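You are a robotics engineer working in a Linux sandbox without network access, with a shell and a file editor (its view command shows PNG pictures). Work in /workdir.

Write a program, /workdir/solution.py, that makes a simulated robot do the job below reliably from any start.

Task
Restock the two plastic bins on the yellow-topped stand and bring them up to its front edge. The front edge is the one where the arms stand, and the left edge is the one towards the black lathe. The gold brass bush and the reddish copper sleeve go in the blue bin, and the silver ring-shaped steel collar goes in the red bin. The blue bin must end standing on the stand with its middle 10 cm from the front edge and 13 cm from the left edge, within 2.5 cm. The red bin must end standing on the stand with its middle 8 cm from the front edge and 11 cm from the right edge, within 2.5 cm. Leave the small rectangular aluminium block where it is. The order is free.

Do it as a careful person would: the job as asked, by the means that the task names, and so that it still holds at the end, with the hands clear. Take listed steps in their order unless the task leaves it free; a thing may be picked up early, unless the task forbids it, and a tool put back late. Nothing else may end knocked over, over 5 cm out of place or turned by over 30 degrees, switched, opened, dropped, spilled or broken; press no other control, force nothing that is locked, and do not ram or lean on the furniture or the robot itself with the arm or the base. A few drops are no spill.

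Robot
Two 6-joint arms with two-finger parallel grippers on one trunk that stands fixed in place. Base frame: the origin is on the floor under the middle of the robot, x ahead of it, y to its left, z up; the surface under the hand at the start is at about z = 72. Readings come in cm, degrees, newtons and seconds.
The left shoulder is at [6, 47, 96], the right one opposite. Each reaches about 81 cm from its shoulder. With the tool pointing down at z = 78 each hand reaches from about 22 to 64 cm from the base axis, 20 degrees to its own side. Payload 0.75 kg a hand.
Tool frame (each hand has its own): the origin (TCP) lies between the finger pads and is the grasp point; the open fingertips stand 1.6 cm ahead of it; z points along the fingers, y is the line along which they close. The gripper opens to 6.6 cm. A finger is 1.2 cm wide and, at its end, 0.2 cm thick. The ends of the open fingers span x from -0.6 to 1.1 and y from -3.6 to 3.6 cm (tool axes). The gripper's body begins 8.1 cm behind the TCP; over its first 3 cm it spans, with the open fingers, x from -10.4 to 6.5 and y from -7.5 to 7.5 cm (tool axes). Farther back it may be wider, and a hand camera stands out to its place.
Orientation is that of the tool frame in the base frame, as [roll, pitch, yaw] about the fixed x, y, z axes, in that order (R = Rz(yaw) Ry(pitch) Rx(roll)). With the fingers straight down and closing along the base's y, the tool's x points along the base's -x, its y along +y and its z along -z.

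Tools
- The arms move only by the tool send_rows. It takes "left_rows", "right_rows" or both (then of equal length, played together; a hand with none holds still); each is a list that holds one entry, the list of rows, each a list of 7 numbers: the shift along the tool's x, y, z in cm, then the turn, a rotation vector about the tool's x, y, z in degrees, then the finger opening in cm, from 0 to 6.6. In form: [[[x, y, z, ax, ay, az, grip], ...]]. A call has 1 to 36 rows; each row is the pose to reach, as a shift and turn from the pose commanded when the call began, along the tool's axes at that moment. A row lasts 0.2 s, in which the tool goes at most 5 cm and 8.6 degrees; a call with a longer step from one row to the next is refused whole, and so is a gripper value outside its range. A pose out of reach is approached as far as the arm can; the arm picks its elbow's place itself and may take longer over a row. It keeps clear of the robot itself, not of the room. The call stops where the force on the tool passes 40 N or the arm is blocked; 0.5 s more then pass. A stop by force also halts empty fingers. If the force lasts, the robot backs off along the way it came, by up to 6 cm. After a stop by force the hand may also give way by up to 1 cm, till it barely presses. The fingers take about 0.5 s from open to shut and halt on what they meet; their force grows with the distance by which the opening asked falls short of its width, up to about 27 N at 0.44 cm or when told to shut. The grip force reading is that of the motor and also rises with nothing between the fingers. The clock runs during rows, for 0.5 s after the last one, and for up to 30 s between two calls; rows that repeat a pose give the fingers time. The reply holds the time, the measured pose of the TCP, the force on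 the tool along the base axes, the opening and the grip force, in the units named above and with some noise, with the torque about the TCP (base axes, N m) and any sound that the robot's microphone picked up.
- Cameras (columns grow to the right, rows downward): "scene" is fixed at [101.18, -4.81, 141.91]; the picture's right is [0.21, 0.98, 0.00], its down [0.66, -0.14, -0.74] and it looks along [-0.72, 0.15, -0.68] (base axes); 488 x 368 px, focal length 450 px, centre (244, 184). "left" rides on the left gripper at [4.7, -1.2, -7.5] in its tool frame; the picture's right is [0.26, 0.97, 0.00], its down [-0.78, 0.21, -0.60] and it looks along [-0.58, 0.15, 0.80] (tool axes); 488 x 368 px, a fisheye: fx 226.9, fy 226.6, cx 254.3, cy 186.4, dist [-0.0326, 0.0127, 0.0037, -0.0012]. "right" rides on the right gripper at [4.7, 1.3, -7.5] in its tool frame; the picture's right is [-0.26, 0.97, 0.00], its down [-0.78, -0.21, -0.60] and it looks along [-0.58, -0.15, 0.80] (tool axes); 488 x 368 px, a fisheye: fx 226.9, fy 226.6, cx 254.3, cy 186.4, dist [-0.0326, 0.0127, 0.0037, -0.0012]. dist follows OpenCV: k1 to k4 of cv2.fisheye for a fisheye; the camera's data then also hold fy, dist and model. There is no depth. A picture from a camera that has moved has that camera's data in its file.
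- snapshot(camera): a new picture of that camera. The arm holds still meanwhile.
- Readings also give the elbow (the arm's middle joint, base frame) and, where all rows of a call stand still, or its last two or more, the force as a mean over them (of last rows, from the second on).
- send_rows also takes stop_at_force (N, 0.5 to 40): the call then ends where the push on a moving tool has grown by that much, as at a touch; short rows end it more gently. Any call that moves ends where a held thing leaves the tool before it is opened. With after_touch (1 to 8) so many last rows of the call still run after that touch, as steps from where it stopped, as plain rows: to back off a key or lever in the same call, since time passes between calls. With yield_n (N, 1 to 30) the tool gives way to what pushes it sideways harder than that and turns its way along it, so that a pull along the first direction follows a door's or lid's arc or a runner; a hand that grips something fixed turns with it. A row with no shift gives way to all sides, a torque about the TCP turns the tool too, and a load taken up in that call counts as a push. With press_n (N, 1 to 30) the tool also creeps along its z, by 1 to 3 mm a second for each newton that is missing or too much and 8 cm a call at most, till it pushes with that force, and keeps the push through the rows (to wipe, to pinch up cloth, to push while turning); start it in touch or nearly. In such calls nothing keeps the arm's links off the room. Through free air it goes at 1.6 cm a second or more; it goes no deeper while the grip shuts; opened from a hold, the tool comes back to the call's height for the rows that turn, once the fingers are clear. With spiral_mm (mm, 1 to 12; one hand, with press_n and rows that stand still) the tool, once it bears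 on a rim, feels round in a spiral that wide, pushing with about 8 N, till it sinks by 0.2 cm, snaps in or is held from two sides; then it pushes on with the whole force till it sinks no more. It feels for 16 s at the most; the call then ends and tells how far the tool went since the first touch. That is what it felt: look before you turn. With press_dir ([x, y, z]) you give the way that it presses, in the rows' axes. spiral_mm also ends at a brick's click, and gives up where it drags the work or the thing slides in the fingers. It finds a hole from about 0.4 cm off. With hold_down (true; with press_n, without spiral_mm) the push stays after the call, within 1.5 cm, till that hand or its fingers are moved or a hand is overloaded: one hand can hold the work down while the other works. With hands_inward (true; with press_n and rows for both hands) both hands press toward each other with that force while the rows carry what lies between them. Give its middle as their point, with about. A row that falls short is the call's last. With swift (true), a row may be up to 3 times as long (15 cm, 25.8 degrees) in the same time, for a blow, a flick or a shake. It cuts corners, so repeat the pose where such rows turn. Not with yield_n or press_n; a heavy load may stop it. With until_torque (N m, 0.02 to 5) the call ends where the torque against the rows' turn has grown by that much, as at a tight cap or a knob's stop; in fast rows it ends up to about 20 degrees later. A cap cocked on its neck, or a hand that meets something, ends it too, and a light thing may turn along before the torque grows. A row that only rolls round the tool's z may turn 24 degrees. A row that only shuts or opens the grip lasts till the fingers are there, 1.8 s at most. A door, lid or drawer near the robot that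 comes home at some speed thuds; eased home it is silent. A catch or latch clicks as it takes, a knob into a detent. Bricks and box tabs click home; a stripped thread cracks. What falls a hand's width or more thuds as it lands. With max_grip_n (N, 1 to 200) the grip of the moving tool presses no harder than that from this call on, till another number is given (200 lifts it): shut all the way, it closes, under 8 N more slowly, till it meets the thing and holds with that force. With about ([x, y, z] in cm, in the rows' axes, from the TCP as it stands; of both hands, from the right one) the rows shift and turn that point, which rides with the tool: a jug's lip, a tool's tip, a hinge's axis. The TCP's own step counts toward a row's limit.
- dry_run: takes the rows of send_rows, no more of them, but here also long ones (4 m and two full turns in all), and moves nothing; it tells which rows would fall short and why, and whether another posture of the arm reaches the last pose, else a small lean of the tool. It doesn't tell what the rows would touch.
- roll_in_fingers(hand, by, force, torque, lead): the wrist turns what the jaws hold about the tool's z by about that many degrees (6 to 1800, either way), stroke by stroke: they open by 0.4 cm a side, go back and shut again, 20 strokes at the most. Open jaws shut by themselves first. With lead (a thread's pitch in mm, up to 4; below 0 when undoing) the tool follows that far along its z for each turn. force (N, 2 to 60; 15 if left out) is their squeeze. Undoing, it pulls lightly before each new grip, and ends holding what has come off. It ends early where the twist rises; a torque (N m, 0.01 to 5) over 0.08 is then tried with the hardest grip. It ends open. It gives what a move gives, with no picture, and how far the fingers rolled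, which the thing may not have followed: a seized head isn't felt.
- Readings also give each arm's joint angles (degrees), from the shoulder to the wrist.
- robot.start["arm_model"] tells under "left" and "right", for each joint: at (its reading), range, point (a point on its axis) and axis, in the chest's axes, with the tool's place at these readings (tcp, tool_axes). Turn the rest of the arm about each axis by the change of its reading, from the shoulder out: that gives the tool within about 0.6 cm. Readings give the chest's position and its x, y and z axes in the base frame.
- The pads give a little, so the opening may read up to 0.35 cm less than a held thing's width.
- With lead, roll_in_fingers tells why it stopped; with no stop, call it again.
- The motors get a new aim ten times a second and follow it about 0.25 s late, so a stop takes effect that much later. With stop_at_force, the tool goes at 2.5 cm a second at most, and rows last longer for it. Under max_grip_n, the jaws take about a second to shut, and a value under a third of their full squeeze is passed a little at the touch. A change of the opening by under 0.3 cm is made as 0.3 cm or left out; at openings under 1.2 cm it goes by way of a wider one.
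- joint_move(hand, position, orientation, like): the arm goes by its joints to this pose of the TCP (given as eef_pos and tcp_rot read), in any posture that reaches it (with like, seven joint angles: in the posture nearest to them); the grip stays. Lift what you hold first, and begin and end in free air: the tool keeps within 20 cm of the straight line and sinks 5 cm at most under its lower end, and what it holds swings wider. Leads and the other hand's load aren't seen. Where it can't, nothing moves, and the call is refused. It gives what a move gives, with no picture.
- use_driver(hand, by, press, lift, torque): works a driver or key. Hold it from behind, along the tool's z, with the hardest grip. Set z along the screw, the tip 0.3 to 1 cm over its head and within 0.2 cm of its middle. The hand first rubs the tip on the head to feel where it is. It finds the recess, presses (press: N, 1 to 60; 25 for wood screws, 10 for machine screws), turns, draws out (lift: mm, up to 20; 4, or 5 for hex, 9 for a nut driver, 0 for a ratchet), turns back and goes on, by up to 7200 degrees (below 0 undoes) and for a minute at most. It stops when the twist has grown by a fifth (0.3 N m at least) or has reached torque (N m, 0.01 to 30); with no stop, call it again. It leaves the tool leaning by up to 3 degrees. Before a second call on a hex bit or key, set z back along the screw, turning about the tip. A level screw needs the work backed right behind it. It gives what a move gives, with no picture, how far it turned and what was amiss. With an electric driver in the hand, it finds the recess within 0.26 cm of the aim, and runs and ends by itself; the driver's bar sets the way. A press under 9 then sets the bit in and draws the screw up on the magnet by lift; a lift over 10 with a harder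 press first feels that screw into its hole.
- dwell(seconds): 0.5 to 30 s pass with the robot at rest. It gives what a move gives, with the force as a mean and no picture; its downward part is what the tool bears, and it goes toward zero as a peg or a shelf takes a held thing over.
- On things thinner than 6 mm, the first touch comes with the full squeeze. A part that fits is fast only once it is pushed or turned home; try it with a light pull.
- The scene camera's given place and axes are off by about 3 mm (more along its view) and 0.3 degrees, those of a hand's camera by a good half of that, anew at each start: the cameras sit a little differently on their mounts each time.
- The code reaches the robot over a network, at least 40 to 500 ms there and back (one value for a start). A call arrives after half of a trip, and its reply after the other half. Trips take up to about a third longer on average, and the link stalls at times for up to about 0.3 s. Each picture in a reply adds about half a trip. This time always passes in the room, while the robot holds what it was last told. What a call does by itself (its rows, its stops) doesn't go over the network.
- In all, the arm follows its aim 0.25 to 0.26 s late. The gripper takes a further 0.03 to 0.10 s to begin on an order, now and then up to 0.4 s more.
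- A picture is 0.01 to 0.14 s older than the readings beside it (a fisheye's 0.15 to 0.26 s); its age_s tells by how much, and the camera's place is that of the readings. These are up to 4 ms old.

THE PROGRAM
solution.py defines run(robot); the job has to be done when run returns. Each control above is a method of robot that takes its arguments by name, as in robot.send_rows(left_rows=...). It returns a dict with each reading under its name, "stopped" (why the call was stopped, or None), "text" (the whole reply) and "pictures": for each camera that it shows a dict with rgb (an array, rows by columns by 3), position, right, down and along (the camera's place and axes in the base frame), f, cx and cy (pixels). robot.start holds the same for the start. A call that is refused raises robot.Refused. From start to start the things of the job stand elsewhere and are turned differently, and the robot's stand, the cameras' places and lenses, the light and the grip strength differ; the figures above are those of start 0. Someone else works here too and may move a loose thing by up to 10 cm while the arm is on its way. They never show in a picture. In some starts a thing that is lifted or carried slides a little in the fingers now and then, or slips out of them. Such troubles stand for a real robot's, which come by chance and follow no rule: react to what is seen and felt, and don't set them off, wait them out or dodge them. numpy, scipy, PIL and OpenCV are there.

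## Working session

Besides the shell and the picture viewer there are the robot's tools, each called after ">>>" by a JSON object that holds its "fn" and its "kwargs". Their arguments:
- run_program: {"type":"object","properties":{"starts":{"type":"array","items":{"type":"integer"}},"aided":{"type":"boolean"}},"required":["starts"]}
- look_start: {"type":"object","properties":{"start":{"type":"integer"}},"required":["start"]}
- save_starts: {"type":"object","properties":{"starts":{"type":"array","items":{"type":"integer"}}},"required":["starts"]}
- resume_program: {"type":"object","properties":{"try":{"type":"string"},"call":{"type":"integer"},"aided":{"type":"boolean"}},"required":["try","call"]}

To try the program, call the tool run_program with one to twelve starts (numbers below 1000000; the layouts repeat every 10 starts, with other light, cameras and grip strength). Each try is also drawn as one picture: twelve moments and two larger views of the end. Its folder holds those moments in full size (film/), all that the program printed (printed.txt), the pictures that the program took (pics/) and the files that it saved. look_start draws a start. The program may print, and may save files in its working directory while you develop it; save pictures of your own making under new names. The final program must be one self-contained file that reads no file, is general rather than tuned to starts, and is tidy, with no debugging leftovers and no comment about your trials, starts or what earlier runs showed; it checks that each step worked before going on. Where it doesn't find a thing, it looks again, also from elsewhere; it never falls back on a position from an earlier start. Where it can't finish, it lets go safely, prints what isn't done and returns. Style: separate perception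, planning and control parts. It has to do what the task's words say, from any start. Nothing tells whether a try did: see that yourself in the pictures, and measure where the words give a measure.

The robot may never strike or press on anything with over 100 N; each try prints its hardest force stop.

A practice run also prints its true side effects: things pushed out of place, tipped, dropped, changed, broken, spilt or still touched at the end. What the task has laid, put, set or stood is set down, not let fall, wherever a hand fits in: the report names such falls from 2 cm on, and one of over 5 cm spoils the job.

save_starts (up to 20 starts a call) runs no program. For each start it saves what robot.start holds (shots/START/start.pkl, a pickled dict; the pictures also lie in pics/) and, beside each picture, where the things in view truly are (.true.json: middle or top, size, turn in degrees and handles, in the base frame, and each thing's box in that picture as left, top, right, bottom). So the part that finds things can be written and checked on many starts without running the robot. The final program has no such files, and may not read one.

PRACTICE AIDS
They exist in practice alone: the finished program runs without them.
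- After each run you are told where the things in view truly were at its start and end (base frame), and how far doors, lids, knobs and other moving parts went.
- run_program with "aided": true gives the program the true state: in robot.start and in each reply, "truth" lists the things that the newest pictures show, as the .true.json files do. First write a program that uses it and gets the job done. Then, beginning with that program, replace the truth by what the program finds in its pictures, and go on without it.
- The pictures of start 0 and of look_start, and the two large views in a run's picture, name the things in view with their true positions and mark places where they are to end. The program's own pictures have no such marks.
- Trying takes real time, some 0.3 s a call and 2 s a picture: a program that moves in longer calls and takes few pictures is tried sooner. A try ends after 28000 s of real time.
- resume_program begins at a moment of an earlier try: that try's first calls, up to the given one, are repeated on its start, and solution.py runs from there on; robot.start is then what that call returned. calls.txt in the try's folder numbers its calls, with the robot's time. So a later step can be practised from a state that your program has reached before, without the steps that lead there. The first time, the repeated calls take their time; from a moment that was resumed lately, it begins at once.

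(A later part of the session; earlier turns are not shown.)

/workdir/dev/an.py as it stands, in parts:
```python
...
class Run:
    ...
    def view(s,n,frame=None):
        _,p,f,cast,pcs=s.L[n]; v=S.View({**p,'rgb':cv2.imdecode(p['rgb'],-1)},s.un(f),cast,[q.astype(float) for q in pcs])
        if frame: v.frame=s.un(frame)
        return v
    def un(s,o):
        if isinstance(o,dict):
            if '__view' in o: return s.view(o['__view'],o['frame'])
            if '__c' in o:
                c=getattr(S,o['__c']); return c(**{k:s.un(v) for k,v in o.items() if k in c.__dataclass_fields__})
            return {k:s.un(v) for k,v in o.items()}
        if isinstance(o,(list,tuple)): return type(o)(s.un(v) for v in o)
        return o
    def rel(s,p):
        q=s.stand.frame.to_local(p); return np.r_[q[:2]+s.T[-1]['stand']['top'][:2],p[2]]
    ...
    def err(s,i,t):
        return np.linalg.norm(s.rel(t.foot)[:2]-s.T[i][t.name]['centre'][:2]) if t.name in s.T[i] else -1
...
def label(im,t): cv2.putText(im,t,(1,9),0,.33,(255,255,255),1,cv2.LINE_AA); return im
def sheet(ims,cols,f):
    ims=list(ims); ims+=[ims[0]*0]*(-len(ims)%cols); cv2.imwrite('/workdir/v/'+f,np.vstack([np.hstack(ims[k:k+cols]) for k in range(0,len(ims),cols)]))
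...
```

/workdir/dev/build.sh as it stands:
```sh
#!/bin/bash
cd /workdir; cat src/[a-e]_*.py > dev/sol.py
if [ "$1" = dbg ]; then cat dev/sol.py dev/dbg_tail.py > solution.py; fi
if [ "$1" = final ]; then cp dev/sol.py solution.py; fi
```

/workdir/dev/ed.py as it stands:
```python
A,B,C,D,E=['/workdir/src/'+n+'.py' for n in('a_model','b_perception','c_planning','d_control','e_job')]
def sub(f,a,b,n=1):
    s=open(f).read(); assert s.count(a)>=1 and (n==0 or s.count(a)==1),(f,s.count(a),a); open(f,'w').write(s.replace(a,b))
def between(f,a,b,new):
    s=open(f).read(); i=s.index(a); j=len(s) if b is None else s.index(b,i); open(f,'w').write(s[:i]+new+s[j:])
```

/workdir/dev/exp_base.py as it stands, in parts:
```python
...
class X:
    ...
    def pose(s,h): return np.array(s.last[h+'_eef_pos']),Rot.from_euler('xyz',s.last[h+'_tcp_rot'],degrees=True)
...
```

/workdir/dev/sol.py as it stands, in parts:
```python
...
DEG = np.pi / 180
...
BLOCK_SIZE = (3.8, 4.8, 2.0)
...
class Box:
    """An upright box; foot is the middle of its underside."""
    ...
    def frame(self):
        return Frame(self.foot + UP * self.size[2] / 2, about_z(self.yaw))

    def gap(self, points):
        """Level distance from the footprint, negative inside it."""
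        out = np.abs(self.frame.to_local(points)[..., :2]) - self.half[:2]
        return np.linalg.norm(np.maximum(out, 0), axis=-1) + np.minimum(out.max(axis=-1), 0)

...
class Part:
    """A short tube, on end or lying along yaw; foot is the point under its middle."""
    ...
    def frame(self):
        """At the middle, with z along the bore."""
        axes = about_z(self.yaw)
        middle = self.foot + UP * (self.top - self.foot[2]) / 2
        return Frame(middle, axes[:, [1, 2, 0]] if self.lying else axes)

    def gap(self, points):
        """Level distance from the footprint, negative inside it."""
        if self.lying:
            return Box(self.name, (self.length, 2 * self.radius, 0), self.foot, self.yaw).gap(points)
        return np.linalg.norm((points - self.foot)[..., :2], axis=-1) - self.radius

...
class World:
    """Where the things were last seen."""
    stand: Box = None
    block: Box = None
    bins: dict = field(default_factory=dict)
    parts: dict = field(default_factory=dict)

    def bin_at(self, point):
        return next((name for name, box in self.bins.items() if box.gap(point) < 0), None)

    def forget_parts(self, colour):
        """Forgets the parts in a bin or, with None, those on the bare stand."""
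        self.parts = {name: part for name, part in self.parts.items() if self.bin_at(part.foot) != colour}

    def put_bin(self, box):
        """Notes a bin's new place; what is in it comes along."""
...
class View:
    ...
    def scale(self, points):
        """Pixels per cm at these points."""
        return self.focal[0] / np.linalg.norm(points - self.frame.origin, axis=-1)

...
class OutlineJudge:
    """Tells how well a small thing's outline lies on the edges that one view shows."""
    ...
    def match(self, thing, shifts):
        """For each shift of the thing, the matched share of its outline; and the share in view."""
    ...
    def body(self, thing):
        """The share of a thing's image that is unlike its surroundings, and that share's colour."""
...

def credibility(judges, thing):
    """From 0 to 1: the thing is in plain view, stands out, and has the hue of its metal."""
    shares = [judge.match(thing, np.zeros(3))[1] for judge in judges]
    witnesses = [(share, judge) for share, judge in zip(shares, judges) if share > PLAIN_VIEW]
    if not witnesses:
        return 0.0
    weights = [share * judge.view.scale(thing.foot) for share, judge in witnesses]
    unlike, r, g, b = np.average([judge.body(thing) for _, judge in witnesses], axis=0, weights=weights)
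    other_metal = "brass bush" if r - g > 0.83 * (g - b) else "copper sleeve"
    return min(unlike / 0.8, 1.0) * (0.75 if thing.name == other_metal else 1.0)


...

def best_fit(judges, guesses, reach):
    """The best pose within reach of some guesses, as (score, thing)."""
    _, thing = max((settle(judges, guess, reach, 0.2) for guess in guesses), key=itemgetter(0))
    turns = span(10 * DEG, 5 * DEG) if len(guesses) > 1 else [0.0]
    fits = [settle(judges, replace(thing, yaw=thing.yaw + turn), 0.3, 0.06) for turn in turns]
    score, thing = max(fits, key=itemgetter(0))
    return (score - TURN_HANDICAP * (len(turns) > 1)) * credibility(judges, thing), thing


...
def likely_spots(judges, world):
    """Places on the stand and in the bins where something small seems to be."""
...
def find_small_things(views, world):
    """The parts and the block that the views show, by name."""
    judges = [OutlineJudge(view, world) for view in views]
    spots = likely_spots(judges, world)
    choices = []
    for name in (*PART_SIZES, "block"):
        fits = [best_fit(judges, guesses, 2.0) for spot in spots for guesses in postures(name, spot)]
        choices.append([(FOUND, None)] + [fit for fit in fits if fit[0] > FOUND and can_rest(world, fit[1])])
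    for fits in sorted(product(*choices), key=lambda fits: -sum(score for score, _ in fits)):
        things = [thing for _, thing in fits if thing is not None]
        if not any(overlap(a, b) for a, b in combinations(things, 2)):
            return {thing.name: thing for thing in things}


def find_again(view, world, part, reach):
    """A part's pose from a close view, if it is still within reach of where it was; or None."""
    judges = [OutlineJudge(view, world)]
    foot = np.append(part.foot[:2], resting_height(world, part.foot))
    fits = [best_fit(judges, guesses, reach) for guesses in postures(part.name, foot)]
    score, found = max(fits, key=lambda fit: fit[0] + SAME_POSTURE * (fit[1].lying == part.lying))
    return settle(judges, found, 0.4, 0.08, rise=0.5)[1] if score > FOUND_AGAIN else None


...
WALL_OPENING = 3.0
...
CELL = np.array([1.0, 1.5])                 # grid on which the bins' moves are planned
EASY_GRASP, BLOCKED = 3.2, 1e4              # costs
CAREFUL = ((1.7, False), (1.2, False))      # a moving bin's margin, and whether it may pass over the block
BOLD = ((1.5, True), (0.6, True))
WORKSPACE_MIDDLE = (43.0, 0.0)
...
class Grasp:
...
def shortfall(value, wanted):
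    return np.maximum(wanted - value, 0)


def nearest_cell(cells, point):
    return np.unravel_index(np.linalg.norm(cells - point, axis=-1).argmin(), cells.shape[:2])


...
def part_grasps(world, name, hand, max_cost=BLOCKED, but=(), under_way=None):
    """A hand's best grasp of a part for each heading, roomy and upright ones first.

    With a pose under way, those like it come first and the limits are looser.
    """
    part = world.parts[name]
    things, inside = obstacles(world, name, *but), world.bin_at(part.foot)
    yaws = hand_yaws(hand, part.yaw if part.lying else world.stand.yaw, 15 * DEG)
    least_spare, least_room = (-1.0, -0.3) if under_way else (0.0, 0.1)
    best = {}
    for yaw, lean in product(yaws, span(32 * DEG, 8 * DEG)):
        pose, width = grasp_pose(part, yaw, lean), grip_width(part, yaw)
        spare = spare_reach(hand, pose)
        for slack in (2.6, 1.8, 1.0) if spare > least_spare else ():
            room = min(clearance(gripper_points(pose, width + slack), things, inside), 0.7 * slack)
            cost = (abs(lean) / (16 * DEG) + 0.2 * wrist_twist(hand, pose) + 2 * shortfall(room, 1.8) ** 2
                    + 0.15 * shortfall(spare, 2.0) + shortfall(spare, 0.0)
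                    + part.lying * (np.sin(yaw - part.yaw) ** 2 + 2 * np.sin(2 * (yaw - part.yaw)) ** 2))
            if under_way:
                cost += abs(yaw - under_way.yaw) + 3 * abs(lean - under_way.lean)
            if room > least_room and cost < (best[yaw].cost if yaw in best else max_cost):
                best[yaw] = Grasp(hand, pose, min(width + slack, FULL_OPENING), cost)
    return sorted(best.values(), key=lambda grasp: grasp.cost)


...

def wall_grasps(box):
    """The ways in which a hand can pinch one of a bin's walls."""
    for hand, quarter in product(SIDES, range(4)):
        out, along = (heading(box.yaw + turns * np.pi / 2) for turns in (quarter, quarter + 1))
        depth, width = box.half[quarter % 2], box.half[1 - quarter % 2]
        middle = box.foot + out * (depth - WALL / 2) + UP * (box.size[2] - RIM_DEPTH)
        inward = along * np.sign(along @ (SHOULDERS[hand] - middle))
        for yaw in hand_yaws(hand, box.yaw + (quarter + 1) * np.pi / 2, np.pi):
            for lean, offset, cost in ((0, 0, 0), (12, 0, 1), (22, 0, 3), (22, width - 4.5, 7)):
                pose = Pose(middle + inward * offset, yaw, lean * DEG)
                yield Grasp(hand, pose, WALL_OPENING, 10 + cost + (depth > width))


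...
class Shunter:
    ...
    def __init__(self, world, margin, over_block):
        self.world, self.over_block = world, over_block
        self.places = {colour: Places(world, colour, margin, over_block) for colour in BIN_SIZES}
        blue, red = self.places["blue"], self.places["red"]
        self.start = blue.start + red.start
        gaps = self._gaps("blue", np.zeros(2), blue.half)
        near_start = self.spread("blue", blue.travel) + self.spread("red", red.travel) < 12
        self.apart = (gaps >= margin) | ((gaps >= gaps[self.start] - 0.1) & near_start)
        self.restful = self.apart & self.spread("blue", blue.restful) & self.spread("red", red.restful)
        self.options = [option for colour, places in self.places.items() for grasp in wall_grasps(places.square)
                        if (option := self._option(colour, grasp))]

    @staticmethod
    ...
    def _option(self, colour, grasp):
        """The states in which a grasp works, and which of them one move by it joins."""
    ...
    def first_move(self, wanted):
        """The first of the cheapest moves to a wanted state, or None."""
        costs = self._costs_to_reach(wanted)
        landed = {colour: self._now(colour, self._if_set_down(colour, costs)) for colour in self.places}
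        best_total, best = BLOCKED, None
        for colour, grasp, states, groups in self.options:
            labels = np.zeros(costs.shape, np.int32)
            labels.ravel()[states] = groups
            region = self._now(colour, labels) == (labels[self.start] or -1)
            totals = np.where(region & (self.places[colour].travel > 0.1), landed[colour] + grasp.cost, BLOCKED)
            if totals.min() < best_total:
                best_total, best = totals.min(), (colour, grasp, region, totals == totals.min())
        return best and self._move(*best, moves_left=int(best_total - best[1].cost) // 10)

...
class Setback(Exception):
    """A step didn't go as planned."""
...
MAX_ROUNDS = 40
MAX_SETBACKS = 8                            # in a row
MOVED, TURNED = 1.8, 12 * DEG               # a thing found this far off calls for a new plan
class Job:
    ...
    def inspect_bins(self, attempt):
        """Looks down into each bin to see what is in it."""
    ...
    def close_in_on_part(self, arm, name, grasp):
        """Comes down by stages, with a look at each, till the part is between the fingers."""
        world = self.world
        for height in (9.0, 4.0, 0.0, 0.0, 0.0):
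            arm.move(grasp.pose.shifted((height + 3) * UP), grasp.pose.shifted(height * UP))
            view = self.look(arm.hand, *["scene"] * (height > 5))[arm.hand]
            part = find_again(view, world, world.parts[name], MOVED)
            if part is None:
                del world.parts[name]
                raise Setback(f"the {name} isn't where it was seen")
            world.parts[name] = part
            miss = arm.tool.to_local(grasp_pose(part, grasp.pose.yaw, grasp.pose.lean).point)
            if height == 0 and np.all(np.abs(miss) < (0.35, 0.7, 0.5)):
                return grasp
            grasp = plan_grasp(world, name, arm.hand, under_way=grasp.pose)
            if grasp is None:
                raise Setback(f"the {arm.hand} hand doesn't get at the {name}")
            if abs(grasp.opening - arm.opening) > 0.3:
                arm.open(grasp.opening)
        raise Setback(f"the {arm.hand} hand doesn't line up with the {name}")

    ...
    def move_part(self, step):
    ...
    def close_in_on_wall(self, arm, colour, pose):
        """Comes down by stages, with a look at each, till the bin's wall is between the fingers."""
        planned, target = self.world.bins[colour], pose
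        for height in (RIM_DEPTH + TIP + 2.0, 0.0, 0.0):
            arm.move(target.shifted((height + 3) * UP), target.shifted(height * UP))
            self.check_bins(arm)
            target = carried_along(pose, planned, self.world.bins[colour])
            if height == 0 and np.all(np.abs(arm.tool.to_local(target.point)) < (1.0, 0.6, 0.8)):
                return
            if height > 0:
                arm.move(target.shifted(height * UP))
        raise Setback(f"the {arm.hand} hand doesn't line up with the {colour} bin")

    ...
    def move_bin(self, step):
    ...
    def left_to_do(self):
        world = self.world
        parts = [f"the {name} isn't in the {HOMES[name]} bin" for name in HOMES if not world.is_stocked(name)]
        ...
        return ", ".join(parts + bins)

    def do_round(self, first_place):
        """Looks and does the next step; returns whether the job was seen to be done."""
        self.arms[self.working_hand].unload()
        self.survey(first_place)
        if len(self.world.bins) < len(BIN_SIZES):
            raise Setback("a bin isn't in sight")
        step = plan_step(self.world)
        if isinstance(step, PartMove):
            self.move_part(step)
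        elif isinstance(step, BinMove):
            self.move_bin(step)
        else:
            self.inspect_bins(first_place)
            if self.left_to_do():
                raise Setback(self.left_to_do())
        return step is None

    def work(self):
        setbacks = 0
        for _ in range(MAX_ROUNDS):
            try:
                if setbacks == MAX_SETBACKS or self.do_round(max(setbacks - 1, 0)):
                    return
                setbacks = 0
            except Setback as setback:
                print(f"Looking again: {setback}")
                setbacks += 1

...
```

View /workdir/v/a.png

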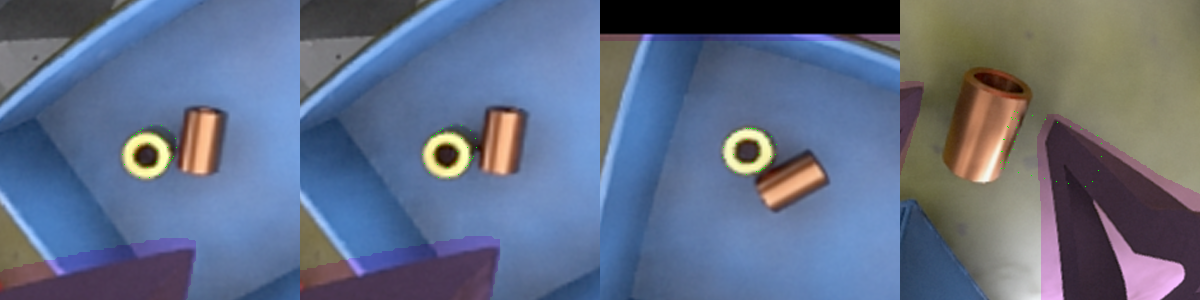

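```bash
cd /workdir/dev; export OMP_NUM_THREADS=1 OPENBLAS_NUM_THREADS=1; python - <<'E'
from an import *
r=Run('010_start37')
for i in (419,478,493,499,505,512,519):
    e=r.L[i]; R=r.un(e[3]); R=R['copper sleeve'] if isinstance(R,dict) else R
    print(i,r.R[i]['t'],r.T[i]['copper sleeve']['centre'],r.T[i]['copper sleeve']['n'],r.N[i],r.rel(R.foot),round(R.yaw/S.DEG),r.R[i]['left_eef_pos'],r.R[i]['left_tcp_rot'],r.R[i]['left_gripper_width'])
E
cat > col.py <<'E'
from an import *
from multiprocessing import Pool
cv2.setNumThreads(1)
def work(d):
    r=Run(d); out=[]
    for i,e in enumerate(r.L):
        if e[0]!='fn' or e[1] not in('find_small_things','find_again') or not e[3]: continue
        a=r.un(e[2]); V=a[0] if isinstance(a[0],list) else [a[0]]; W=a[1]; J=[S.OutlineJudge(v,W) for v in V]; R=r.un(e[3])
        for t in (R.values() if isinstance(R,dict) else [R]):
            if t.name=='block' or r.err(i,t)>1: continue
            sh=[j.match(t,np.zeros(3))[1] for j in J]; wt=[(s*j.view.scale(t.foot),j.body(t)) for s,j in zip(sh,J) if s>.5]
            if not wt: continue
            u,R_,G,B=np.average([b for _,b in wt],0,[w for w,_ in wt])
            out.append((t.name,W.bin_at(t.foot),(R_-G)/(R_+1e-9),(G-B)/(R_+1e-9)))
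    return out
if __name__=='__main__':
    with Pool(2) as p: O=sum(p.map(work,[d.split('/')[-1] for d in sorted(glob.glob('/workdir/runs/'+sys.argv[1]))],1),[])
    for k in sorted({o[:2] for o in O},key=str):
        a=np.array([o[2:] for o in O if o[:2]==k]); print(k,len(a),'r-g',np.percentile(a[:,0],[0,2,50,98,100]),'g-b',np.percentile(a[:,1],[0,2,50,98,100]))
E
time python col.py '0[01][0679]*'
```

```text
419 267.4 [44.1, 10.2, 73.1] 172 172 [ 44.22  10.43  72.00] 55 [36.17, 21.71, 109.03] [-179.6, 0.6, 74.3] 3.0
478 302.6 [43.7, 10.7, 73.1] 197 197 [ 43.67  10.80  72.00] 55 [36.25, 22.01, 109.01] [-179.7, -0.7, 75.1] 2.96
493 314.2 [43.7, 10.7, 73.1] 203 203 [ 43.61  10.86  71.84] 55 [43.49, 10.44, 82.84] [-179.0, 0.3, 54.5] 4.76
499 317.2 [43.7, 10.7, 73.1] 205 205 [ 43.61  10.86  71.92] 55 [43.67, 10.44, 77.59] [-178.9, 0.7, 54.4] 4.76
505 319.4 [43.7, 10.7, 73.1] 207 207 [ 45.44   8.87  71.52] 145 [43.57, 10.53, 73.94] [-178.1, 0.6, 54.5] 4.76
512 324.2 [44.2, 10.3, 73.1] 210 210 [ 44.17  10.52  71.92] 50 [46.34, 7.89, 75.87] [178.6, 1.1, 54.3] 5.68
519 328.2 [44.5, 10.2, 73.1] 213 213 [ 44.51  10.31  71.92] 50 [43.88, 10.29, 73.71] [-178.8, 0.8, 49.9] 4.75
('brass bush', 'blue') 222 r-g [-0.03 -0.00  0.13  0.21  0.24] g-b [ 0.15  0.24  0.33  0.42  0.45]
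('brass bush', None) 226 r-g [ 0.05  0.09  0.21  0.28  0.32] g-b [ 0.31  0.35  0.44  0.53  0.56]
('copper sleeve', 'blue') 185 r-g [ 0.14  0.17  0.27  0.38  0.40] g-b [-0.22 -0.18 -0.02  0.15  0.18]
('copper sleeve', None) 266 r-g [ 0.26  0.29  0.38  0.49  0.51] g-b [ 0.18  0.19  0.26  0.32  0.39]
('steel collar', 'red') 243 r-g [ 0.00  0.02  0.11  0.26  0.32] g-b [-0.08 -0.06 -0.00  0.07  0.08]
('steel collar', None) 211 r-g [-0.06 -0.04  0.01  0.05  0.06] g-b [-0.14 -0.08 -0.00  0.06  0.11]
real	0m23.592s
user	0m44.973s
sys	0m1.348s
```

```bash
cd /workdir/dev; export OMP_NUM_THREADS=1 OPENBLAS_NUM_THREADS=1; python - <<'E'
from ed import *
sub(B,'''def credibility(judges, thing):''','''def hue_fits(name, rgb, in_red_bin):
    """Whether the named thing can show this colour; bright steel mirrors the red bin."""
    r, g, b = rgb
    grey = max(r - g, g - b) < 0.12 * r
    golden = not grey and r - g < 0.83 * (g - b)
    reddish = not (grey or golden)
    fits = {"brass bush": golden, "copper sleeve": reddish, "steel collar": grey or (reddish and in_red_bin)}
    return fits.get(name, True)


def credibility(judges, thing):''')
between(B,"    unlike, r, g, b = np.average","def best_fit",'''    unlike, *rgb = np.average([judge.body(thing) for _, judge in witnesses], axis=0, weights=weights)
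    in_red_bin = any(box.name == "red" and box.gap(thing.foot) < 0 for box in judges[0].bins)
    return min(unlike / 0.8, 1.0) * (1.0 if hue_fits(thing.name, rgb, in_red_bin) else 0.7)


def postures(name, foot, yaws):
    """The ways in which the named small thing can rest at foot, each as a list of its turns."""
    if name == "block":
        return [[Box(name, BLOCK_SIZE, foot, yaw) for yaw in yaws]]
    return [[Part(name, foot)], [Part(name, foot, yaw, lying=True) for yaw in yaws]]


''')
sub(B,"""    spots = likely_spots(judges, world)
    choices""","""    spots, yaws = likely_spots(judges, world), np.arange(8) * np.pi / 8
    choices""")
sub(B,"postures(name, spot)]","postures(name, spot, yaws)]")
sub(B,"""    fits = [best_fit(judges, guesses, reach) for guesses in postures(part.name, foot)]
""","""    yaws = part.yaw + np.arange(24) * np.pi / 24
    fits = [best_fit(judges, guesses, reach) for guesses in postures(part.name, foot, yaws)]
""")
sub(E,"find_again(view, world, world.parts[name], MOVED)","find_again(view, world, world.parts[name], MOVED if height else 1.2)")
E
./build.sh dbg
cat > evs.py <<'E'
from an import *
from multiprocessing import Pool
cv2.setNumThreads(1)
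def work(d):
    r=Run(d); out=[]; n=np.zeros(6,int); sc=[]
    for i,e in enumerate(r.L):
        if e[:2]==('fn','find_small_things') and 's' in sys.argv[2]:
            a=r.un(e[2]); old=r.un(e[3]); new=S.find_small_things(*a)
            n[:4]+=[sum(r.err(i,t)<1 for t in old.values()),sum(r.err(i,t)<1 for t in new.values()),sum(r.err(i,t)>1 for t in old.values()),sum(r.err(i,t)>1 for t in new.values())]
            out+=[f'#{i}{"SI"[len(a[0])==1]} {k[:2]}{r.err(i,t):.1f}'+'L'*getattr(t,'lying',0)+'(stale)'*(r.T[i][k]['n']<r.N[i]-2) for k,t in new.items() if r.err(i,t)>1]
            out+=[f'#{i}-{k[:2]}' for k in old if k not in new and r.err(i,old[k])<1]
        if e[:2]==('fn','find_again') and 'a' in sys.argv[2]:
            v,W,p,reach=r.un(e[2]); old=r.un(e[3]); t0=time.time(); new=S.find_again(v,W,p,1.8 if v.frame.origin[2]>83.5 else 1.2); n[4]+=1
            if (old is None)!=(new is None) or (new and (np.linalg.norm((new.foot-old.foot)[:2])>0.45 or new.lying!=old.lying)): out.append(f'#{i}a old {old and round(r.err(i,old),1)}{old and old.lying} new {new and round(r.err(i,new),1)}{new and new.lying}')
    if out: print(d,*out,flush=True)
    return n
if __name__=='__main__':
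    with Pool(2) as p: print(sum(p.map(work,[d.split('/')[-1] for d in sorted(glob.glob('/workdir/runs/'+sys.argv[1]))],1)))
E
time python evs.py '0[01][079]*' sa
```

```text
009_start35 #481I st10.6L
010_start31 #438I co26.6L
010_start30 #290S br4.2(stale) #484a old 0.6True new 0.1True
010_start38 #501S br5.6(stale) #501S co5.5(stale) #513I br5.5(stale) #513I co5.3(stale)
010_start37 #505a old 2.5True new 0.2True #512a old 0.2True new NoneNone
[ 790  792   10    7  253    0]
real	2m57.140s
user	5m44.582s
sys	0m0.512s
```

```bash
cd /workdir/dev; export OMP_NUM_THREADS=1 OPENBLAS_NUM_THREADS=1; python - <<'E'
from ed import *
sub(A,'''    """Where the things were last seen."""''','''    """Where the things were last seen, and which grasps of them have failed."""''')
sub(A,"""    parts: dict = field(default_factory=dict)
""","""    parts: dict = field(default_factory=dict)
    failed: list = field(default_factory=list)
""")
sub(C,'''def nearest_cell(cells, point):''','''def disfavour(world, hand, pose):
    """How often grasps like this one have failed; the first time is put down to chance."""
    alike = [grasp.hand == hand and np.linalg.norm(pose.point - grasp.pose.point) < 3
             and np.hypot(pose.yaw - grasp.pose.yaw, 3 * (pose.lean - grasp.pose.lean)) < 28 * DEG
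             for grasp in world.failed]
    return max(sum(alike) - 1, 0)


def nearest_cell(cells, point):''')
sub(C,"""+ 0.15 * shortfall(spare, 2.0) + shortfall(spare, 0.0)
""","""+ 0.15 * shortfall(spare, 2.0) + shortfall(spare, 0.0) + disfavour(world, hand, pose)
""")
sub(C,"def wall_grasps(box):","def wall_grasps(world, box):")
sub(C,"""                yield Grasp(hand, pose, WALL_OPENING, 10 + cost + (depth > width))
""","""                cost += MOVE_COST * (1 + 2 * disfavour(world, hand, pose)) + (depth > width)
                yield Grasp(hand, pose, WALL_OPENING, cost)
""")
sub(C,"EASY_GRASP, BLOCKED = 3.2, 1e4              # costs\n","EASY_GRASP, BLOCKED = 3.2, 1e4              # costs\nMOVE_COST = 10                              # of each move of a bin\n")
sub(C,"best[1].cost) // 10)","best[1].cost) // MOVE_COST)")
sub(C,"""        self.options = [option for colour, places in self.places.items() for grasp in wall_grasps(places.square)
                        if (option := self._option(colour, grasp))]""","""        self.options = [option for colour, places in self.places.items()
                        for grasp in wall_grasps(world, places.square)
                        if (option := self._option(colour, grasp))]""")
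between(E,"        if isinstance(step, PartMove):\n            self.move_part","    def work(self)",'''        if step is None:
            self.inspect_bins(first_place)
            if self.left_to_do():
                raise Setback(self.left_to_do())
            return True
        try:
            if isinstance(step, PartMove):
                self.move_part(step)
            else:
                self.move_bin(step)
        except Setback:
            self.world.failed.append(step.grasp)
            raise
        return False

''')
sub(E,"MAX_SETBACKS = 8 ","MAX_SETBACKS = 10")
sub(E,"< (1.0, 0.6, 0.8)","< (1.0, 0.8, 0.8)")
E
./build.sh dbg; cat t3.py; (python t3.py 0 5 0 0 & python t3.py 5 10 0 0; wait)
```

```text
import sys; sys.path.insert(0,'/workdir/dev')
from t1 import *
from dataclasses import replace
from multiprocessing import Pool
cv2.setNumThreads(1)
def world_of(T):
    f=lambda t:np.r_[t['centre'][:2],72.]
    W=S.World(stand=S.Box('stand',S.STAND_SIZE,np.r_[T['yellow stand top']['top'][:2],72-S.STAND_SIZE[2]]),block=S.Box('block',S.BLOCK_SIZE,f(T['aluminium block'])))
    W.bins={c:S.Box(c,S.BIN_SIZES[c],f(T[c])) for c in S.BIN_SIZES}; W.parts={n:S.Part(n,f(T[n])) for n in S.PART_SIZES}
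    return W
def rim(t):
    if isinstance(t,S.Part): return t.outline(t.foot+[.01,0,100],.3)[0]
    return t.outline(t.foot+[0,0,100],.3)[0]
def free(W,t,inbin=False):
    P=rim(t)
    if W.stand.gap(P).max()>0: return False
    for o in S.obstacles(W,t.name,'platform'):
        if inbin and o.name in S.BIN_SIZES and o.gap(P).max()<-S.WALL: continue
        if t.name in S.BIN_SIZES and o.name in S.PART_SIZES and W.bin_at(o.foot)==t.name: continue
        if o.gap(P).min()<.2 or t.gap(o.foot)<0: return False
    return True
def disturb(W,rng,name,drop):
    for _ in range(200):
        t=W.parts.get(name) or W.bins[name]; n=replace(t,foot=t.foot+S.heading(rng.uniform(0,7))*rng.uniform(4,25 if drop else 10))
        if drop and name in W.parts: n=replace(n,lying=bool(rng.random()<.6 and name!='steel collar'),yaw=rng.uniform(0,3.14),foot=np.r_[n.foot[:2],S.resting_height(W,n.foot)])
        if drop==2 and name in W.parts:
            d=S.unit(n.foot-t.foot)*[1,1,0]; n=replace(n,foot=t.foot)
            while free(W,replace(n,foot=n.foot+.3*d)): n=replace(n,foot=n.foot+.3*d)
            n=replace(n,foot=n.foot-d*rng.uniform(0,1)**2*3)
        if drop and name in W.bins: n=replace(t,foot=t.foot+(n.foot-t.foot)/3,yaw=t.yaw+rng.normal(0,.25))
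        if free(W,n,drop and name in W.parts):
            if name in W.parts: W.parts[name]=n
            else: W.put_bin(n)
            return
def sim(W,rng,noise=0.35,trouble=0,drop=False):
    out=[]; when=rng.integers(0,5) if trouble else -1
    for k in range(18):
        st=S.plan_step(W)
        if st is None: break
        if k==when and drop==2 and isinstance(st,S.BinMove): when+=1
        if k==when: disturb(W,rng,getattr(st,'name',None) or st.colour,drop); out.append('*'); continue
        g=st.grasp; tag=f'{g.hand[0].upper()}'+(f'~{g.pose.lean/S.DEG:.0f}' if g.pose.lean else '')
        if isinstance(st,S.PartMove):
            p=S.plan_rest(W,st.name,g,S.other_hand(g.hand)) if st.relay else S.plan_berth(W,st.name,g,0)
            q=p.frame.to_world([.3,0,1]); W.parts[st.name]=replace(W.parts[st.name],foot=np.r_[q[:2]+rng.normal(0,noise/2,2),72 if st.relay else 72.4],yaw=W.parts[st.name].yaw+p.yaw-g.pose.yaw)
            out.append(f'{st.name[:2]}{">" if st.relay else ""}:{tag}'+(f'(c{g.cost:.1f})' if g.cost>2.5 else ''))
        else:
            b=W.bins[st.colour]; W.put_bin(replace(b,foot=st.path[-1]+np.r_[rng.normal(0,noise,2),0],yaw=st.yaw+rng.normal(0,noise*3*S.DEG)))
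            e=W.stand.frame.to_local(st.path[-1])[:2]+[20,25]
            out.append(f'{st.colour.upper()[0]}:{tag}'+('^' if st.lift>3 else '')+f'x{len(st.path)}>'+('G' if W.miss(st.colour)<1.2 else f'{e[0]:.0f},{e[1]:.0f}'))
    ok=all(W.is_stocked(n) for n in S.HOMES) and all(W.miss(c)<=1.25 for c in W.bins)
    return ok,out
def one(a):
    s,tr,drop=a; t0=time.time(); W=world_of({**truth(s%10+10),**truth(s%10)}); ok,out=sim(W,np.random.default_rng(s),trouble=tr,drop=drop)
    if not ok: pickle.dump(W,open(f'/tmp/w{s}.pkl','wb'))
    return s,ok,time.time()-t0,out
if __name__=='__main__':
    a,b,tr,drop=map(int,sys.argv[1:5])
    with Pool(2) as p: R=p.map(one,[(s,tr,drop) for s in range(a,b)],1)
    for s,ok,t,out in R:
        if b-a<=10 or not ok or len(out)>11: print(s,ok,'%.0fs'%t,*out)
    print('ok',sum(r[1] for r in R),'of',len(R),'steps',np.mean([len(r[3]) for r in R]))
5 True 11s co:R br:R~16 st:L~32 R:L~12x2>2,9 B:R~22x3>G R:Rx1>G
6 True 11s br:R~8 st:L~24 co:R~32 R:L~22x3>7,12 B:R~12x5>G R:Rx1>G
7 True 19s st:L B:R~12x3>22,20 br:L co:L~-16 B:Lx2>9,38 R:Lx4>G B:Lx1>G
8 True 11s st:L co:R~24 br:R~24 R:Lx2>3,13 B:L~22x3>G R:Rx1>G
9 True 11s co:R~16 st:L~-16 B:Rx1>18,17 br:L B:Lx2>9,37 R:L~12x4>G B:Lx1>G
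ok 5 of 5 steps 6.4
0 True 17s st:L~16 B:Rx1>17,14 co:L br:L B:Lx2>9,38 R:Lx4>G B:Lx1>G
1 True 10s co:L br:L st:L B:Lx2>6,40 R:Lx3>G B:Lx1>G
2 True 11s br:R co:R~8 st:L~32 B:Rx3>5,34 R:L~12x4>G B:Lx1>G
3 True 11s br:R st:L~8 co:R~16 R:Lx2>3,11 B:Rx4>G R:Rx1>G
4 True 15s st:L~24 B:R~22x1>26,9 co:R~24 B:Rx2>11,21 br:L B:Lx1>5,41 R:L~12x3>G B:Lx1>G
ok 5 of 5 steps 6.6
```

```bash
cd /workdir/dev; ./build.sh final; cd ..; python -c "import solution"; wc -l solution.py; awk 'length>112{print FNR": "$0}' solution.py; grep -n -i -E "truth|pickle|debug|trial|open\(['\"]|print\(" solution.py
```

```text
1731 solution.py
1717:                print(f"Looking again: {setback}")
1727:            print(f"Not done: {left}." if left else "Both bins are stocked and stand at the front edge.")
```

>>> {"fn": "run_program", "kwargs": {"starts": [1100,2211,3322,4433,5544,6655,7766,8877,9988,10999]}}

```text
start 1100: the program ran to its end; ended at 298 s after 196 calls; force stops 1, the hardest at 40 N; side effects: none; picture: runs/011_start1100/film.png
truly, at the start (base frame, cm): brass bush middle [42.9, 9.8, 73.2], turned -102.0 degrees; tray top [47.4, -6.5, 72.4], turned 0.0 degrees; copper sleeve middle [35.5, 22.0, 73.6], turned 169.0 degrees; steel collar middle [30.6, -10.9, 72.9], turned 76.0 degrees; tray top [50.0, 24.2, 72.4], turned 0.0 degrees; parts bin middle [47.4, -6.5, 76.0], turned 0.0 degrees; yellow stand top top [40.0, 5.0, 72.0], turned -90.0 degrees; parts bin middle [50.0, 24.2, 75.5], turned 0.0 degrees; aluminium block middle [56.0, 11.8, 73.0], turned -90.0 degrees
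truly, at the end (base frame, cm): brass bush middle [29.8, 15.5, 73.6], turned -98.0 degrees; tray top [29.8, 17.1, 72.4], turned -1.0 degrees; copper sleeve middle [28.6, 22.9, 74.0], turned 123.0 degrees; steel collar middle [28.7, -8.5, 73.3], turned 135.0 degrees; tray top [27.9, -8.8, 72.4], turned 0.0 degrees; parts bin middle [29.8, 17.1, 76.0], turned -1.0 degrees; yellow stand top top [40.0, 5.0, 72.0], turned -90.0 degrees; parts bin middle [27.9, -8.8, 75.5], turned 0.0 degrees
Looking again: the left arm was stopped: stopped in row 4 (left hand): the force on the tool passed its limit at 40 N (the readings are from after the stop); the commanded pose is now the measured one
Both bins are stocked and stand at the front edge.

start 2211: the program ran to its end; ended at 293 s after 175 calls; force stops 0; side effects: none; picture: runs/011_start2211/film.png
truly, at the start (base frame, cm): brass bush middle [36.9, 21.1, 73.2], turned 155.0 degrees; tray top [50.5, 2.1, 72.4], turned 0.0 degrees; copper sleeve middle [30.2, 25.0, 73.6], turned -59.0 degrees; steel collar middle [42.7, 15.9, 72.9], turned 105.0 degrees; tray top [55.7, 28.8, 72.4], turned 0.0 degrees; parts bin middle [50.5, 2.1, 76.0], turned 0.0 degrees; yellow stand top top [45.0, 10.0, 72.0], turned -90.0 degrees; parts bin middle [55.7, 28.8, 75.5], turned 0.0 degrees; aluminium block middle [61.0, 16.2, 73.0], turned -90.0 degrees
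truly, at the end (base frame, cm): brass bush middle [37.5, 21.9, 73.6], turned 155.0 degrees; tray top [35.2, 22.0, 72.4], turned -1.0 degrees; copper sleeve middle [31.7, 26.4, 74.0], turned -14.0 degrees; steel collar middle [32.8, -3.3, 73.3], turned -178.0 degrees; parts bin middle [35.2, 22.0, 76.0], turned -1.0 degrees; yellow stand top top [45.0, 10.0, 72.0], turned -90.0 degrees; parts bin middle [33.1, -3.7, 75.5], turned 1.0 degrees
Both bins are stocked and stand at the front edge.

start 3322: the program ran to its end; ended at 327 s after 187 calls; force stops 0; side effects: none; picture: runs/011_start3322/film.png
truly, at the start (base frame, cm): brass bush middle [27.5, -1.6, 73.2], turned -146.0 degrees; tray top [56.4, -11.1, 72.4], turned 0.0 degrees; copper sleeve middle [36.4, 3.2, 73.6], turned -113.0 degrees; steel collar middle [43.6, -7.5, 72.9], turned 119.0 degrees; tray top [54.6, 15.0, 72.4], turned 0.0 degrees; parts bin middle [56.4, -11.1, 76.0], turned 0.0 degrees; yellow stand top top [45.0, 5.0, 72.0], turned -90.0 degrees; parts bin middle [54.6, 15.0, 75.5], turned 0.0 degrees
truly, at the end (base frame, cm): brass bush middle [31.7, 13.9, 73.6], turned 142.0 degrees; tray top [35.2, 16.7, 72.4], turned 0.0 degrees; copper sleeve middle [38.4, 14.7, 74.0], turned -146.0 degrees; steel collar middle [34.9, -7.6, 73.3], turned 164.0 degrees; tray top [32.7, -8.5, 72.4], turned 0.0 degrees; parts bin middle [35.2, 16.7, 76.0], turned 0.0 degrees; yellow stand top top [45.0, 5.0, 72.0], turned -90.0 degrees; parts bin middle [32.7, -8.5, 75.5], turned 0.0 degrees
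Looking again: the brass bush isn't where it was seen
Both bins are stocked and stand at the front edge.

start 4433: the program ran to its end; ended at 323 s after 189 calls; force stops 0; side effects: none; picture: runs/011_start4433/film.png
truly, at the start (base frame, cm): brass bush middle [30.0, -5.7, 73.2], turned -92.0 degrees; tray top [48.9, -15.8, 72.4], turned 0.0 degrees; copper sleeve middle [39.0, 5.0, 73.6], turned 5.0 degrees; steel collar middle [38.6, -1.9, 72.9], turned 137.0 degrees; tray top [52.3, 16.4, 72.4], turned 0.0 degrees; parts bin middle [48.9, -15.8, 76.0], turned 0.0 degrees; yellow stand top top [45.0, 0.0, 72.0], turned -90.0 degrees; parts bin middle [52.3, 16.4, 75.5], turned 0.0 degrees; aluminium block middle [58.0, 1.5, 73.0], turned -90.0 degrees
truly, at the end (base frame, cm): brass bush middle [34.9, 9.7, 73.6], turned -103.0 degrees; tray top [34.7, 11.7, 72.4], turned 0.0 degrees; copper sleeve middle [36.8, 15.5, 74.0], turned -10.0 degrees; steel collar middle [33.5, -13.7, 73.3], turned -165.0 degrees; tray top [32.8, -14.1, 72.4], turned 0.0 degrees; parts bin middle [34.7, 11.7, 76.0], turned 0.0 degrees; yellow stand top top [45.0, 0.0, 72.0], turned -90.0 degrees; parts bin middle [32.8, -14.1, 75.5], turned 0.0 degrees
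Looking again: the right arm was stopped: stopped in row 6 (right hand): the held thing left the tool; the commanded pose is now the measured one
Both bins are stocked and stand at the front edge.

start 5544: the program ran to its end; ended at 342 s after 247 calls; force stops 0; side effects: none; picture: runs/011_start5544/film.png
truly, at the start (base frame, cm): brass bush middle [39.2, 27.2, 73.2], turned -110.0 degrees; tray top [62.2, -9.9, 72.4], turned 0.0 degrees; copper sleeve middle [42.4, 5.5, 73.6], turned -138.0 degrees; steel collar middle [39.7, -8.0, 72.9], turned -133.0 degrees; tray top [62.1, 20.6, 72.4], turned 0.0 degrees; parts bin middle [62.2, -9.9, 76.0], turned 0.0 degrees; yellow stand top top [50.0, 5.0, 72.0], turned -90.0 degrees; parts bin middle [62.1, 20.6, 75.5], turned 0.0 degrees; aluminium block middle [62.3, 6.5, 73.0], turned -90.0 degrees
truly, at the end (base frame, cm): brass bush middle [39.8, 20.2, 73.6], turned -144.0 degrees; tray top [40.0, 17.0, 72.4], turned 0.0 degrees; copper sleeve middle [42.9, 15.0, 74.0], turned -170.0 degrees; steel collar middle [38.1, -8.2, 73.3], turned -68.0 degrees; parts bin middle [40.0, 17.0, 76.0], turned 0.0 degrees; yellow stand top top [50.0, 5.0, 72.0], turned -90.0 degrees; parts bin middle [37.9, -9.0, 75.5], turned 0.0 degrees
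Looking again: the red bin isn't where it was expected
Both bins are stocked and stand at the front edge.

start 6655: the program ran to its end; ended at 301 s after 175 calls; force stops 0; side effects: none; picture: runs/011_start6655/film.png
truly, at the start (base frame, cm): brass bush middle [37.8, 5.9, 73.2], turned 27.0 degrees; tray top [57.4, -12.8, 72.4], turned 0.0 degrees; copper sleeve middle [31.9, -4.2, 73.6], turned -80.0 degrees; steel collar middle [39.2, -12.9, 72.9], turned 148.0 degrees; tray top [62.4, 20.3, 72.4], turned 0.0 degrees; parts bin middle [57.4, -12.8, 76.0], turned 0.0 degrees; yellow stand top top [50.0, 5.0, 72.0], turned -90.0 degrees; parts bin middle [62.4, 20.3, 75.5], turned 0.0 degrees; aluminium block middle [66.0, 1.9, 73.0], turned -90.0 degrees
truly, at the end (base frame, cm): brass bush middle [42.5, 16.3, 73.6], turned -10.0 degrees; tray top [39.6, 17.2, 72.4], turned 1.0 degrees; copper sleeve middle [36.8, 14.1, 74.0], turned -136.0 degrees; steel collar middle [38.0, -8.0, 73.3], turned -153.0 degrees; tray top [38.0, -9.2, 72.4], turned 1.0 degrees; parts bin middle [39.6, 17.2, 76.0], turned 1.0 degrees; yellow stand top top [50.0, 5.0, 72.0], turned -90.0 degrees; parts bin middle [38.0, -9.2, 75.5], turned 1.0 degrees
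Both bins are stocked and stand at the front edge.

start 7766: the program ran to its end; ended at 284 s after 196 calls; force stops 0; side effects: none; picture: runs/011_start7766/film.png
truly, at the start (base frame, cm): brass bush middle [36.4, 4.1, 73.2], turned -125.0 degrees; tray top [58.9, -14.5, 72.4], turned 0.0 degrees; copper sleeve middle [43.9, 7.9, 73.6], turned -29.0 degrees; steel collar middle [30.9, -11.8, 72.9], turned 64.0 degrees; tray top [57.9, 12.5, 72.4], turned 0.0 degrees; parts bin middle [58.9, -14.5, 76.0], turned 0.0 degrees; yellow stand top top [45.0, -5.0, 72.0], turned -90.0 degrees; parts bin middle [57.9, 12.5, 75.5], turned 0.0 degrees; aluminium block middle [61.0, -0.6, 73.0], turned -90.0 degrees
truly, at the end (base frame, cm): brass bush middle [38.0, 5.2, 73.6], turned -164.0 degrees; tray top [34.8, 6.8, 72.4], turned 0.0 degrees; copper sleeve middle [32.4, 9.2, 74.0], turned -1.0 degrees; steel collar middle [34.5, -17.8, 73.3], turned 137.0 degrees; tray top [33.3, -19.0, 72.4], turned 1.0 degrees; parts bin middle [34.8, 6.8, 76.0], turned 0.0 degrees; yellow stand top top [45.0, -5.0, 72.0], turned -90.0 degrees; parts bin middle [33.3, -19.0, 75.5], turned 1.0 degrees
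Both bins are stocked and stand at the front edge.

start 8877: the program ran to its end; ended at 533 s after 288 calls; force stops 0; side effects: none; picture: runs/011_start8877/film.png
truly, at the start (base frame, cm): brass bush middle [27.5, 3.6, 73.2], turned 10.0 degrees; tray top [53.9, -2.9, 72.4], turned 0.0 degrees; copper sleeve middle [22.9, 18.4, 73.6], turned 143.0 degrees; steel collar middle [35.5, 3.1, 72.9], turned 140.0 degrees; tray top [55.4, 22.6, 72.4], turned 0.0 degrees; parts bin middle [53.9, -2.9, 76.0], turned 0.0 degrees; yellow stand top top [40.0, 5.0, 72.0], turned -90.0 degrees; parts bin middle [55.4, 22.6, 75.5], turned 0.0 degrees; aluminium block middle [56.0, 10.9, 73.0], turned -90.0 degrees
truly, at the end (base frame, cm): brass bush middle [28.0, 13.6, 73.6], turned -48.0 degrees; tray top [30.1, 17.5, 72.4], turned -1.0 degrees; copper sleeve middle [29.2, 20.7, 74.0], turned 74.0 degrees; steel collar middle [27.7, -14.3, 74.1], turned -90.0 degrees; tray top [27.5, -8.7, 72.4], turned 0.0 degrees; parts bin middle [30.1, 17.5, 76.0], turned -1.0 degrees; yellow stand top top [40.0, 5.0, 72.0], turned -90.0 degrees; parts bin middle [27.5, -8.7, 75.5], turned 0.0 degrees
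Looking again: the left arm was stopped: stopped in row 9 (left hand): the held thing left the tool; the commanded pose is now the measured one
Looking again: the copper sleeve isn't in the blue bin, the steel collar isn't in the red bin
Looking again: the copper sleeve isn't in the blue bin, the steel collar isn't in the red bin
Looking again: the brass bush isn't in the blue bin, the steel collar isn't in the red bin
Looking again: the copper sleeve isn't in the blue bin, the steel collar isn't in the red bin
Looking again: the copper sleeve isn't in the blue bin, the steel collar isn't in the red bin
Looking again: the brass bush isn't in the blue bin, the steel collar isn't in the red bin
Both bins are stocked and stand at the front edge.

start 9988: the program ran to its end; ended at 304 s after 197 calls; force stops 1, the hardest at 40 N; side effects: none; picture: runs/011_start9988/film.png
truly, at the start (base frame, cm): brass bush middle [34.7, 11.6, 73.2], turned -144.0 degrees; tray top [54.0, -3.6, 72.4], turned 0.0 degrees; copper sleeve middle [39.3, 7.1, 73.6], turned -163.0 degrees; steel collar middle [41.1, 13.2, 72.9], turned 27.0 degrees; tray top [57.0, 25.4, 72.4], turned 0.0 degrees; parts bin middle [54.0, -3.6, 76.0], turned 0.0 degrees; yellow stand top top [45.0, 10.0, 72.0], turned -90.0 degrees; parts bin middle [57.0, 25.4, 75.5], turned 0.0 degrees; aluminium block middle [57.5, 11.5, 73.0], turned -90.0 degrees
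truly, at the end (base frame, cm): brass bush middle [33.2, 23.2, 73.6], turned -116.0 degrees; tray top [35.3, 22.2, 72.4], turned -2.0 degrees; copper sleeve middle [38.1, 18.0, 74.0], turned 123.0 degrees; steel collar middle [32.9, -3.5, 73.3], turned -2.0 degrees; parts bin middle [35.3, 22.2, 76.0], turned -2.0 degrees; yellow stand top top [45.0, 10.0, 72.0], turned -90.0 degrees; parts bin middle [33.5, -3.8, 75.5], turned 1.0 degrees
Looking again: the left arm was stopped: stopped in row 3 (left hand): the force on the tool passed its limit at 40 N (the readings are from after the stop); the commanded pose is now the measured one
Both bins are stocked and stand at the front edge.

start 10999: the program ran to its end; ended at 351 s after 221 calls; force stops 0; side effects: none; picture: runs/011_start10999/film.png
truly, at the start (base frame, cm): brass bush middle [27.8, 27.5, 73.2], turned -135.0 degrees; tray top [47.7, -11.6, 72.4], turned 0.0 degrees; copper sleeve middle [28.8, 11.3, 73.6], turned 177.0 degrees; steel collar middle [23.1, 3.0, 72.9], turned -100.0 degrees; tray top [50.2, 20.9, 72.4], turned 0.0 degrees; parts bin middle [47.7, -11.6, 76.0], turned 0.0 degrees; yellow stand top top [40.0, 5.0, 72.0], turned -90.0 degrees; parts bin middle [50.2, 20.9, 75.5], turned 0.0 degrees; aluminium block middle [56.0, 9.0, 73.0], turned -90.0 degrees
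truly, at the end (base frame, cm): brass bush middle [28.8, 21.3, 73.6], turned 174.0 degrees; tray top [29.7, 16.9, 72.4], turned 0.0 degrees; copper sleeve middle [23.5, 16.1, 73.5], turned -167.0 degrees; steel collar middle [28.5, -8.9, 73.3], turned -75.0 degrees; tray top [28.4, -9.2, 72.4], turned 0.0 degrees; parts bin middle [29.7, 16.9, 76.0], turned 0.0 degrees; yellow stand top top [40.0, 5.0, 72.0], turned -90.0 degrees; parts bin middle [28.4, -9.2, 75.5], turned 0.0 degrees
Looking again: the right arm was stopped: stopped in row 10 (right hand): the held thing left the tool; the commanded pose is now the measured one
Looking again: the right arm was stopped: stopped in row 7 (right hand): the held thing left the tool; the commanded pose is now the measured one
Both bins are stocked and stand at the front edge.
```

```bash
cd /workdir/dev; ls ../runs/011_start8877/pics | grep png | tail -60 | tr '\n' ' '; cat ../runs/011_start8877/pics/$(ls ../runs/011_start8877/pics | grep json | tail -1) | tr -d ' \n' | cut -c1-600; echo; ls ../runs/011_start8877; python - <<'E'
import glob,cv2,numpy as np
from an import sheet,label
F=sorted(glob.glob('/workdir/runs/011_start8877/pics/*.png'))
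sel=[F[-k] for k in (17,10,3,15,8,1)]
sheet([label(cv2.imread(f),f[-14:]) for f in sel],3,'a.png')
E
```

```text
206_left.png 207_right.png 210_scene.png 211_left.png 214_scene.png 215_right.png 218_scene.png 219_left.png 220_right.png 223_scene.png 224_left.png 225_right.png 228_scene.png 229_left.png 232_scene.png 233_right.png 236_scene.png 237_left.png 238_right.png 241_scene.png 242_left.png 245_scene.png 246_right.png 249_scene.png 250_left.png 251_right.png 254_scene.png 255_left.png 258_scene.png 259_right.png 262_scene.png 263_left.png 264_right.png 267_scene.png 268_left.png 269_right.png 272_scene.png 273_left.png 274_right.png 277_scene.png 278_left.png 281_scene.png 282_right.png 285_scene.png 286_left.png 287_right.png 290_scene.png 291_left.png 292_right.png 295_scene.png 296_left.png 299_scene.png 300_right.png 303_scene.png 304_left.png 305_right.png 308_scene.png 309_left.png 312_scene.png 313_right.png {"position":[22.54,-7.51,100.99],"right":[0.3112,0.9502,-0.0153],"down":[0.7481,-0.235,0.6206],"along":[0.5861,-0.2046,-0.784],"f":226.9,"cx":254.3,"cy":186.4,"fy":226.6,"dist":[-0.0326,0.0127,0.0037,-0.0012],"model":"fisheye","age_s":0.249}

calls.txt
film
film.png
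pics
printed.txt
solution.py
```

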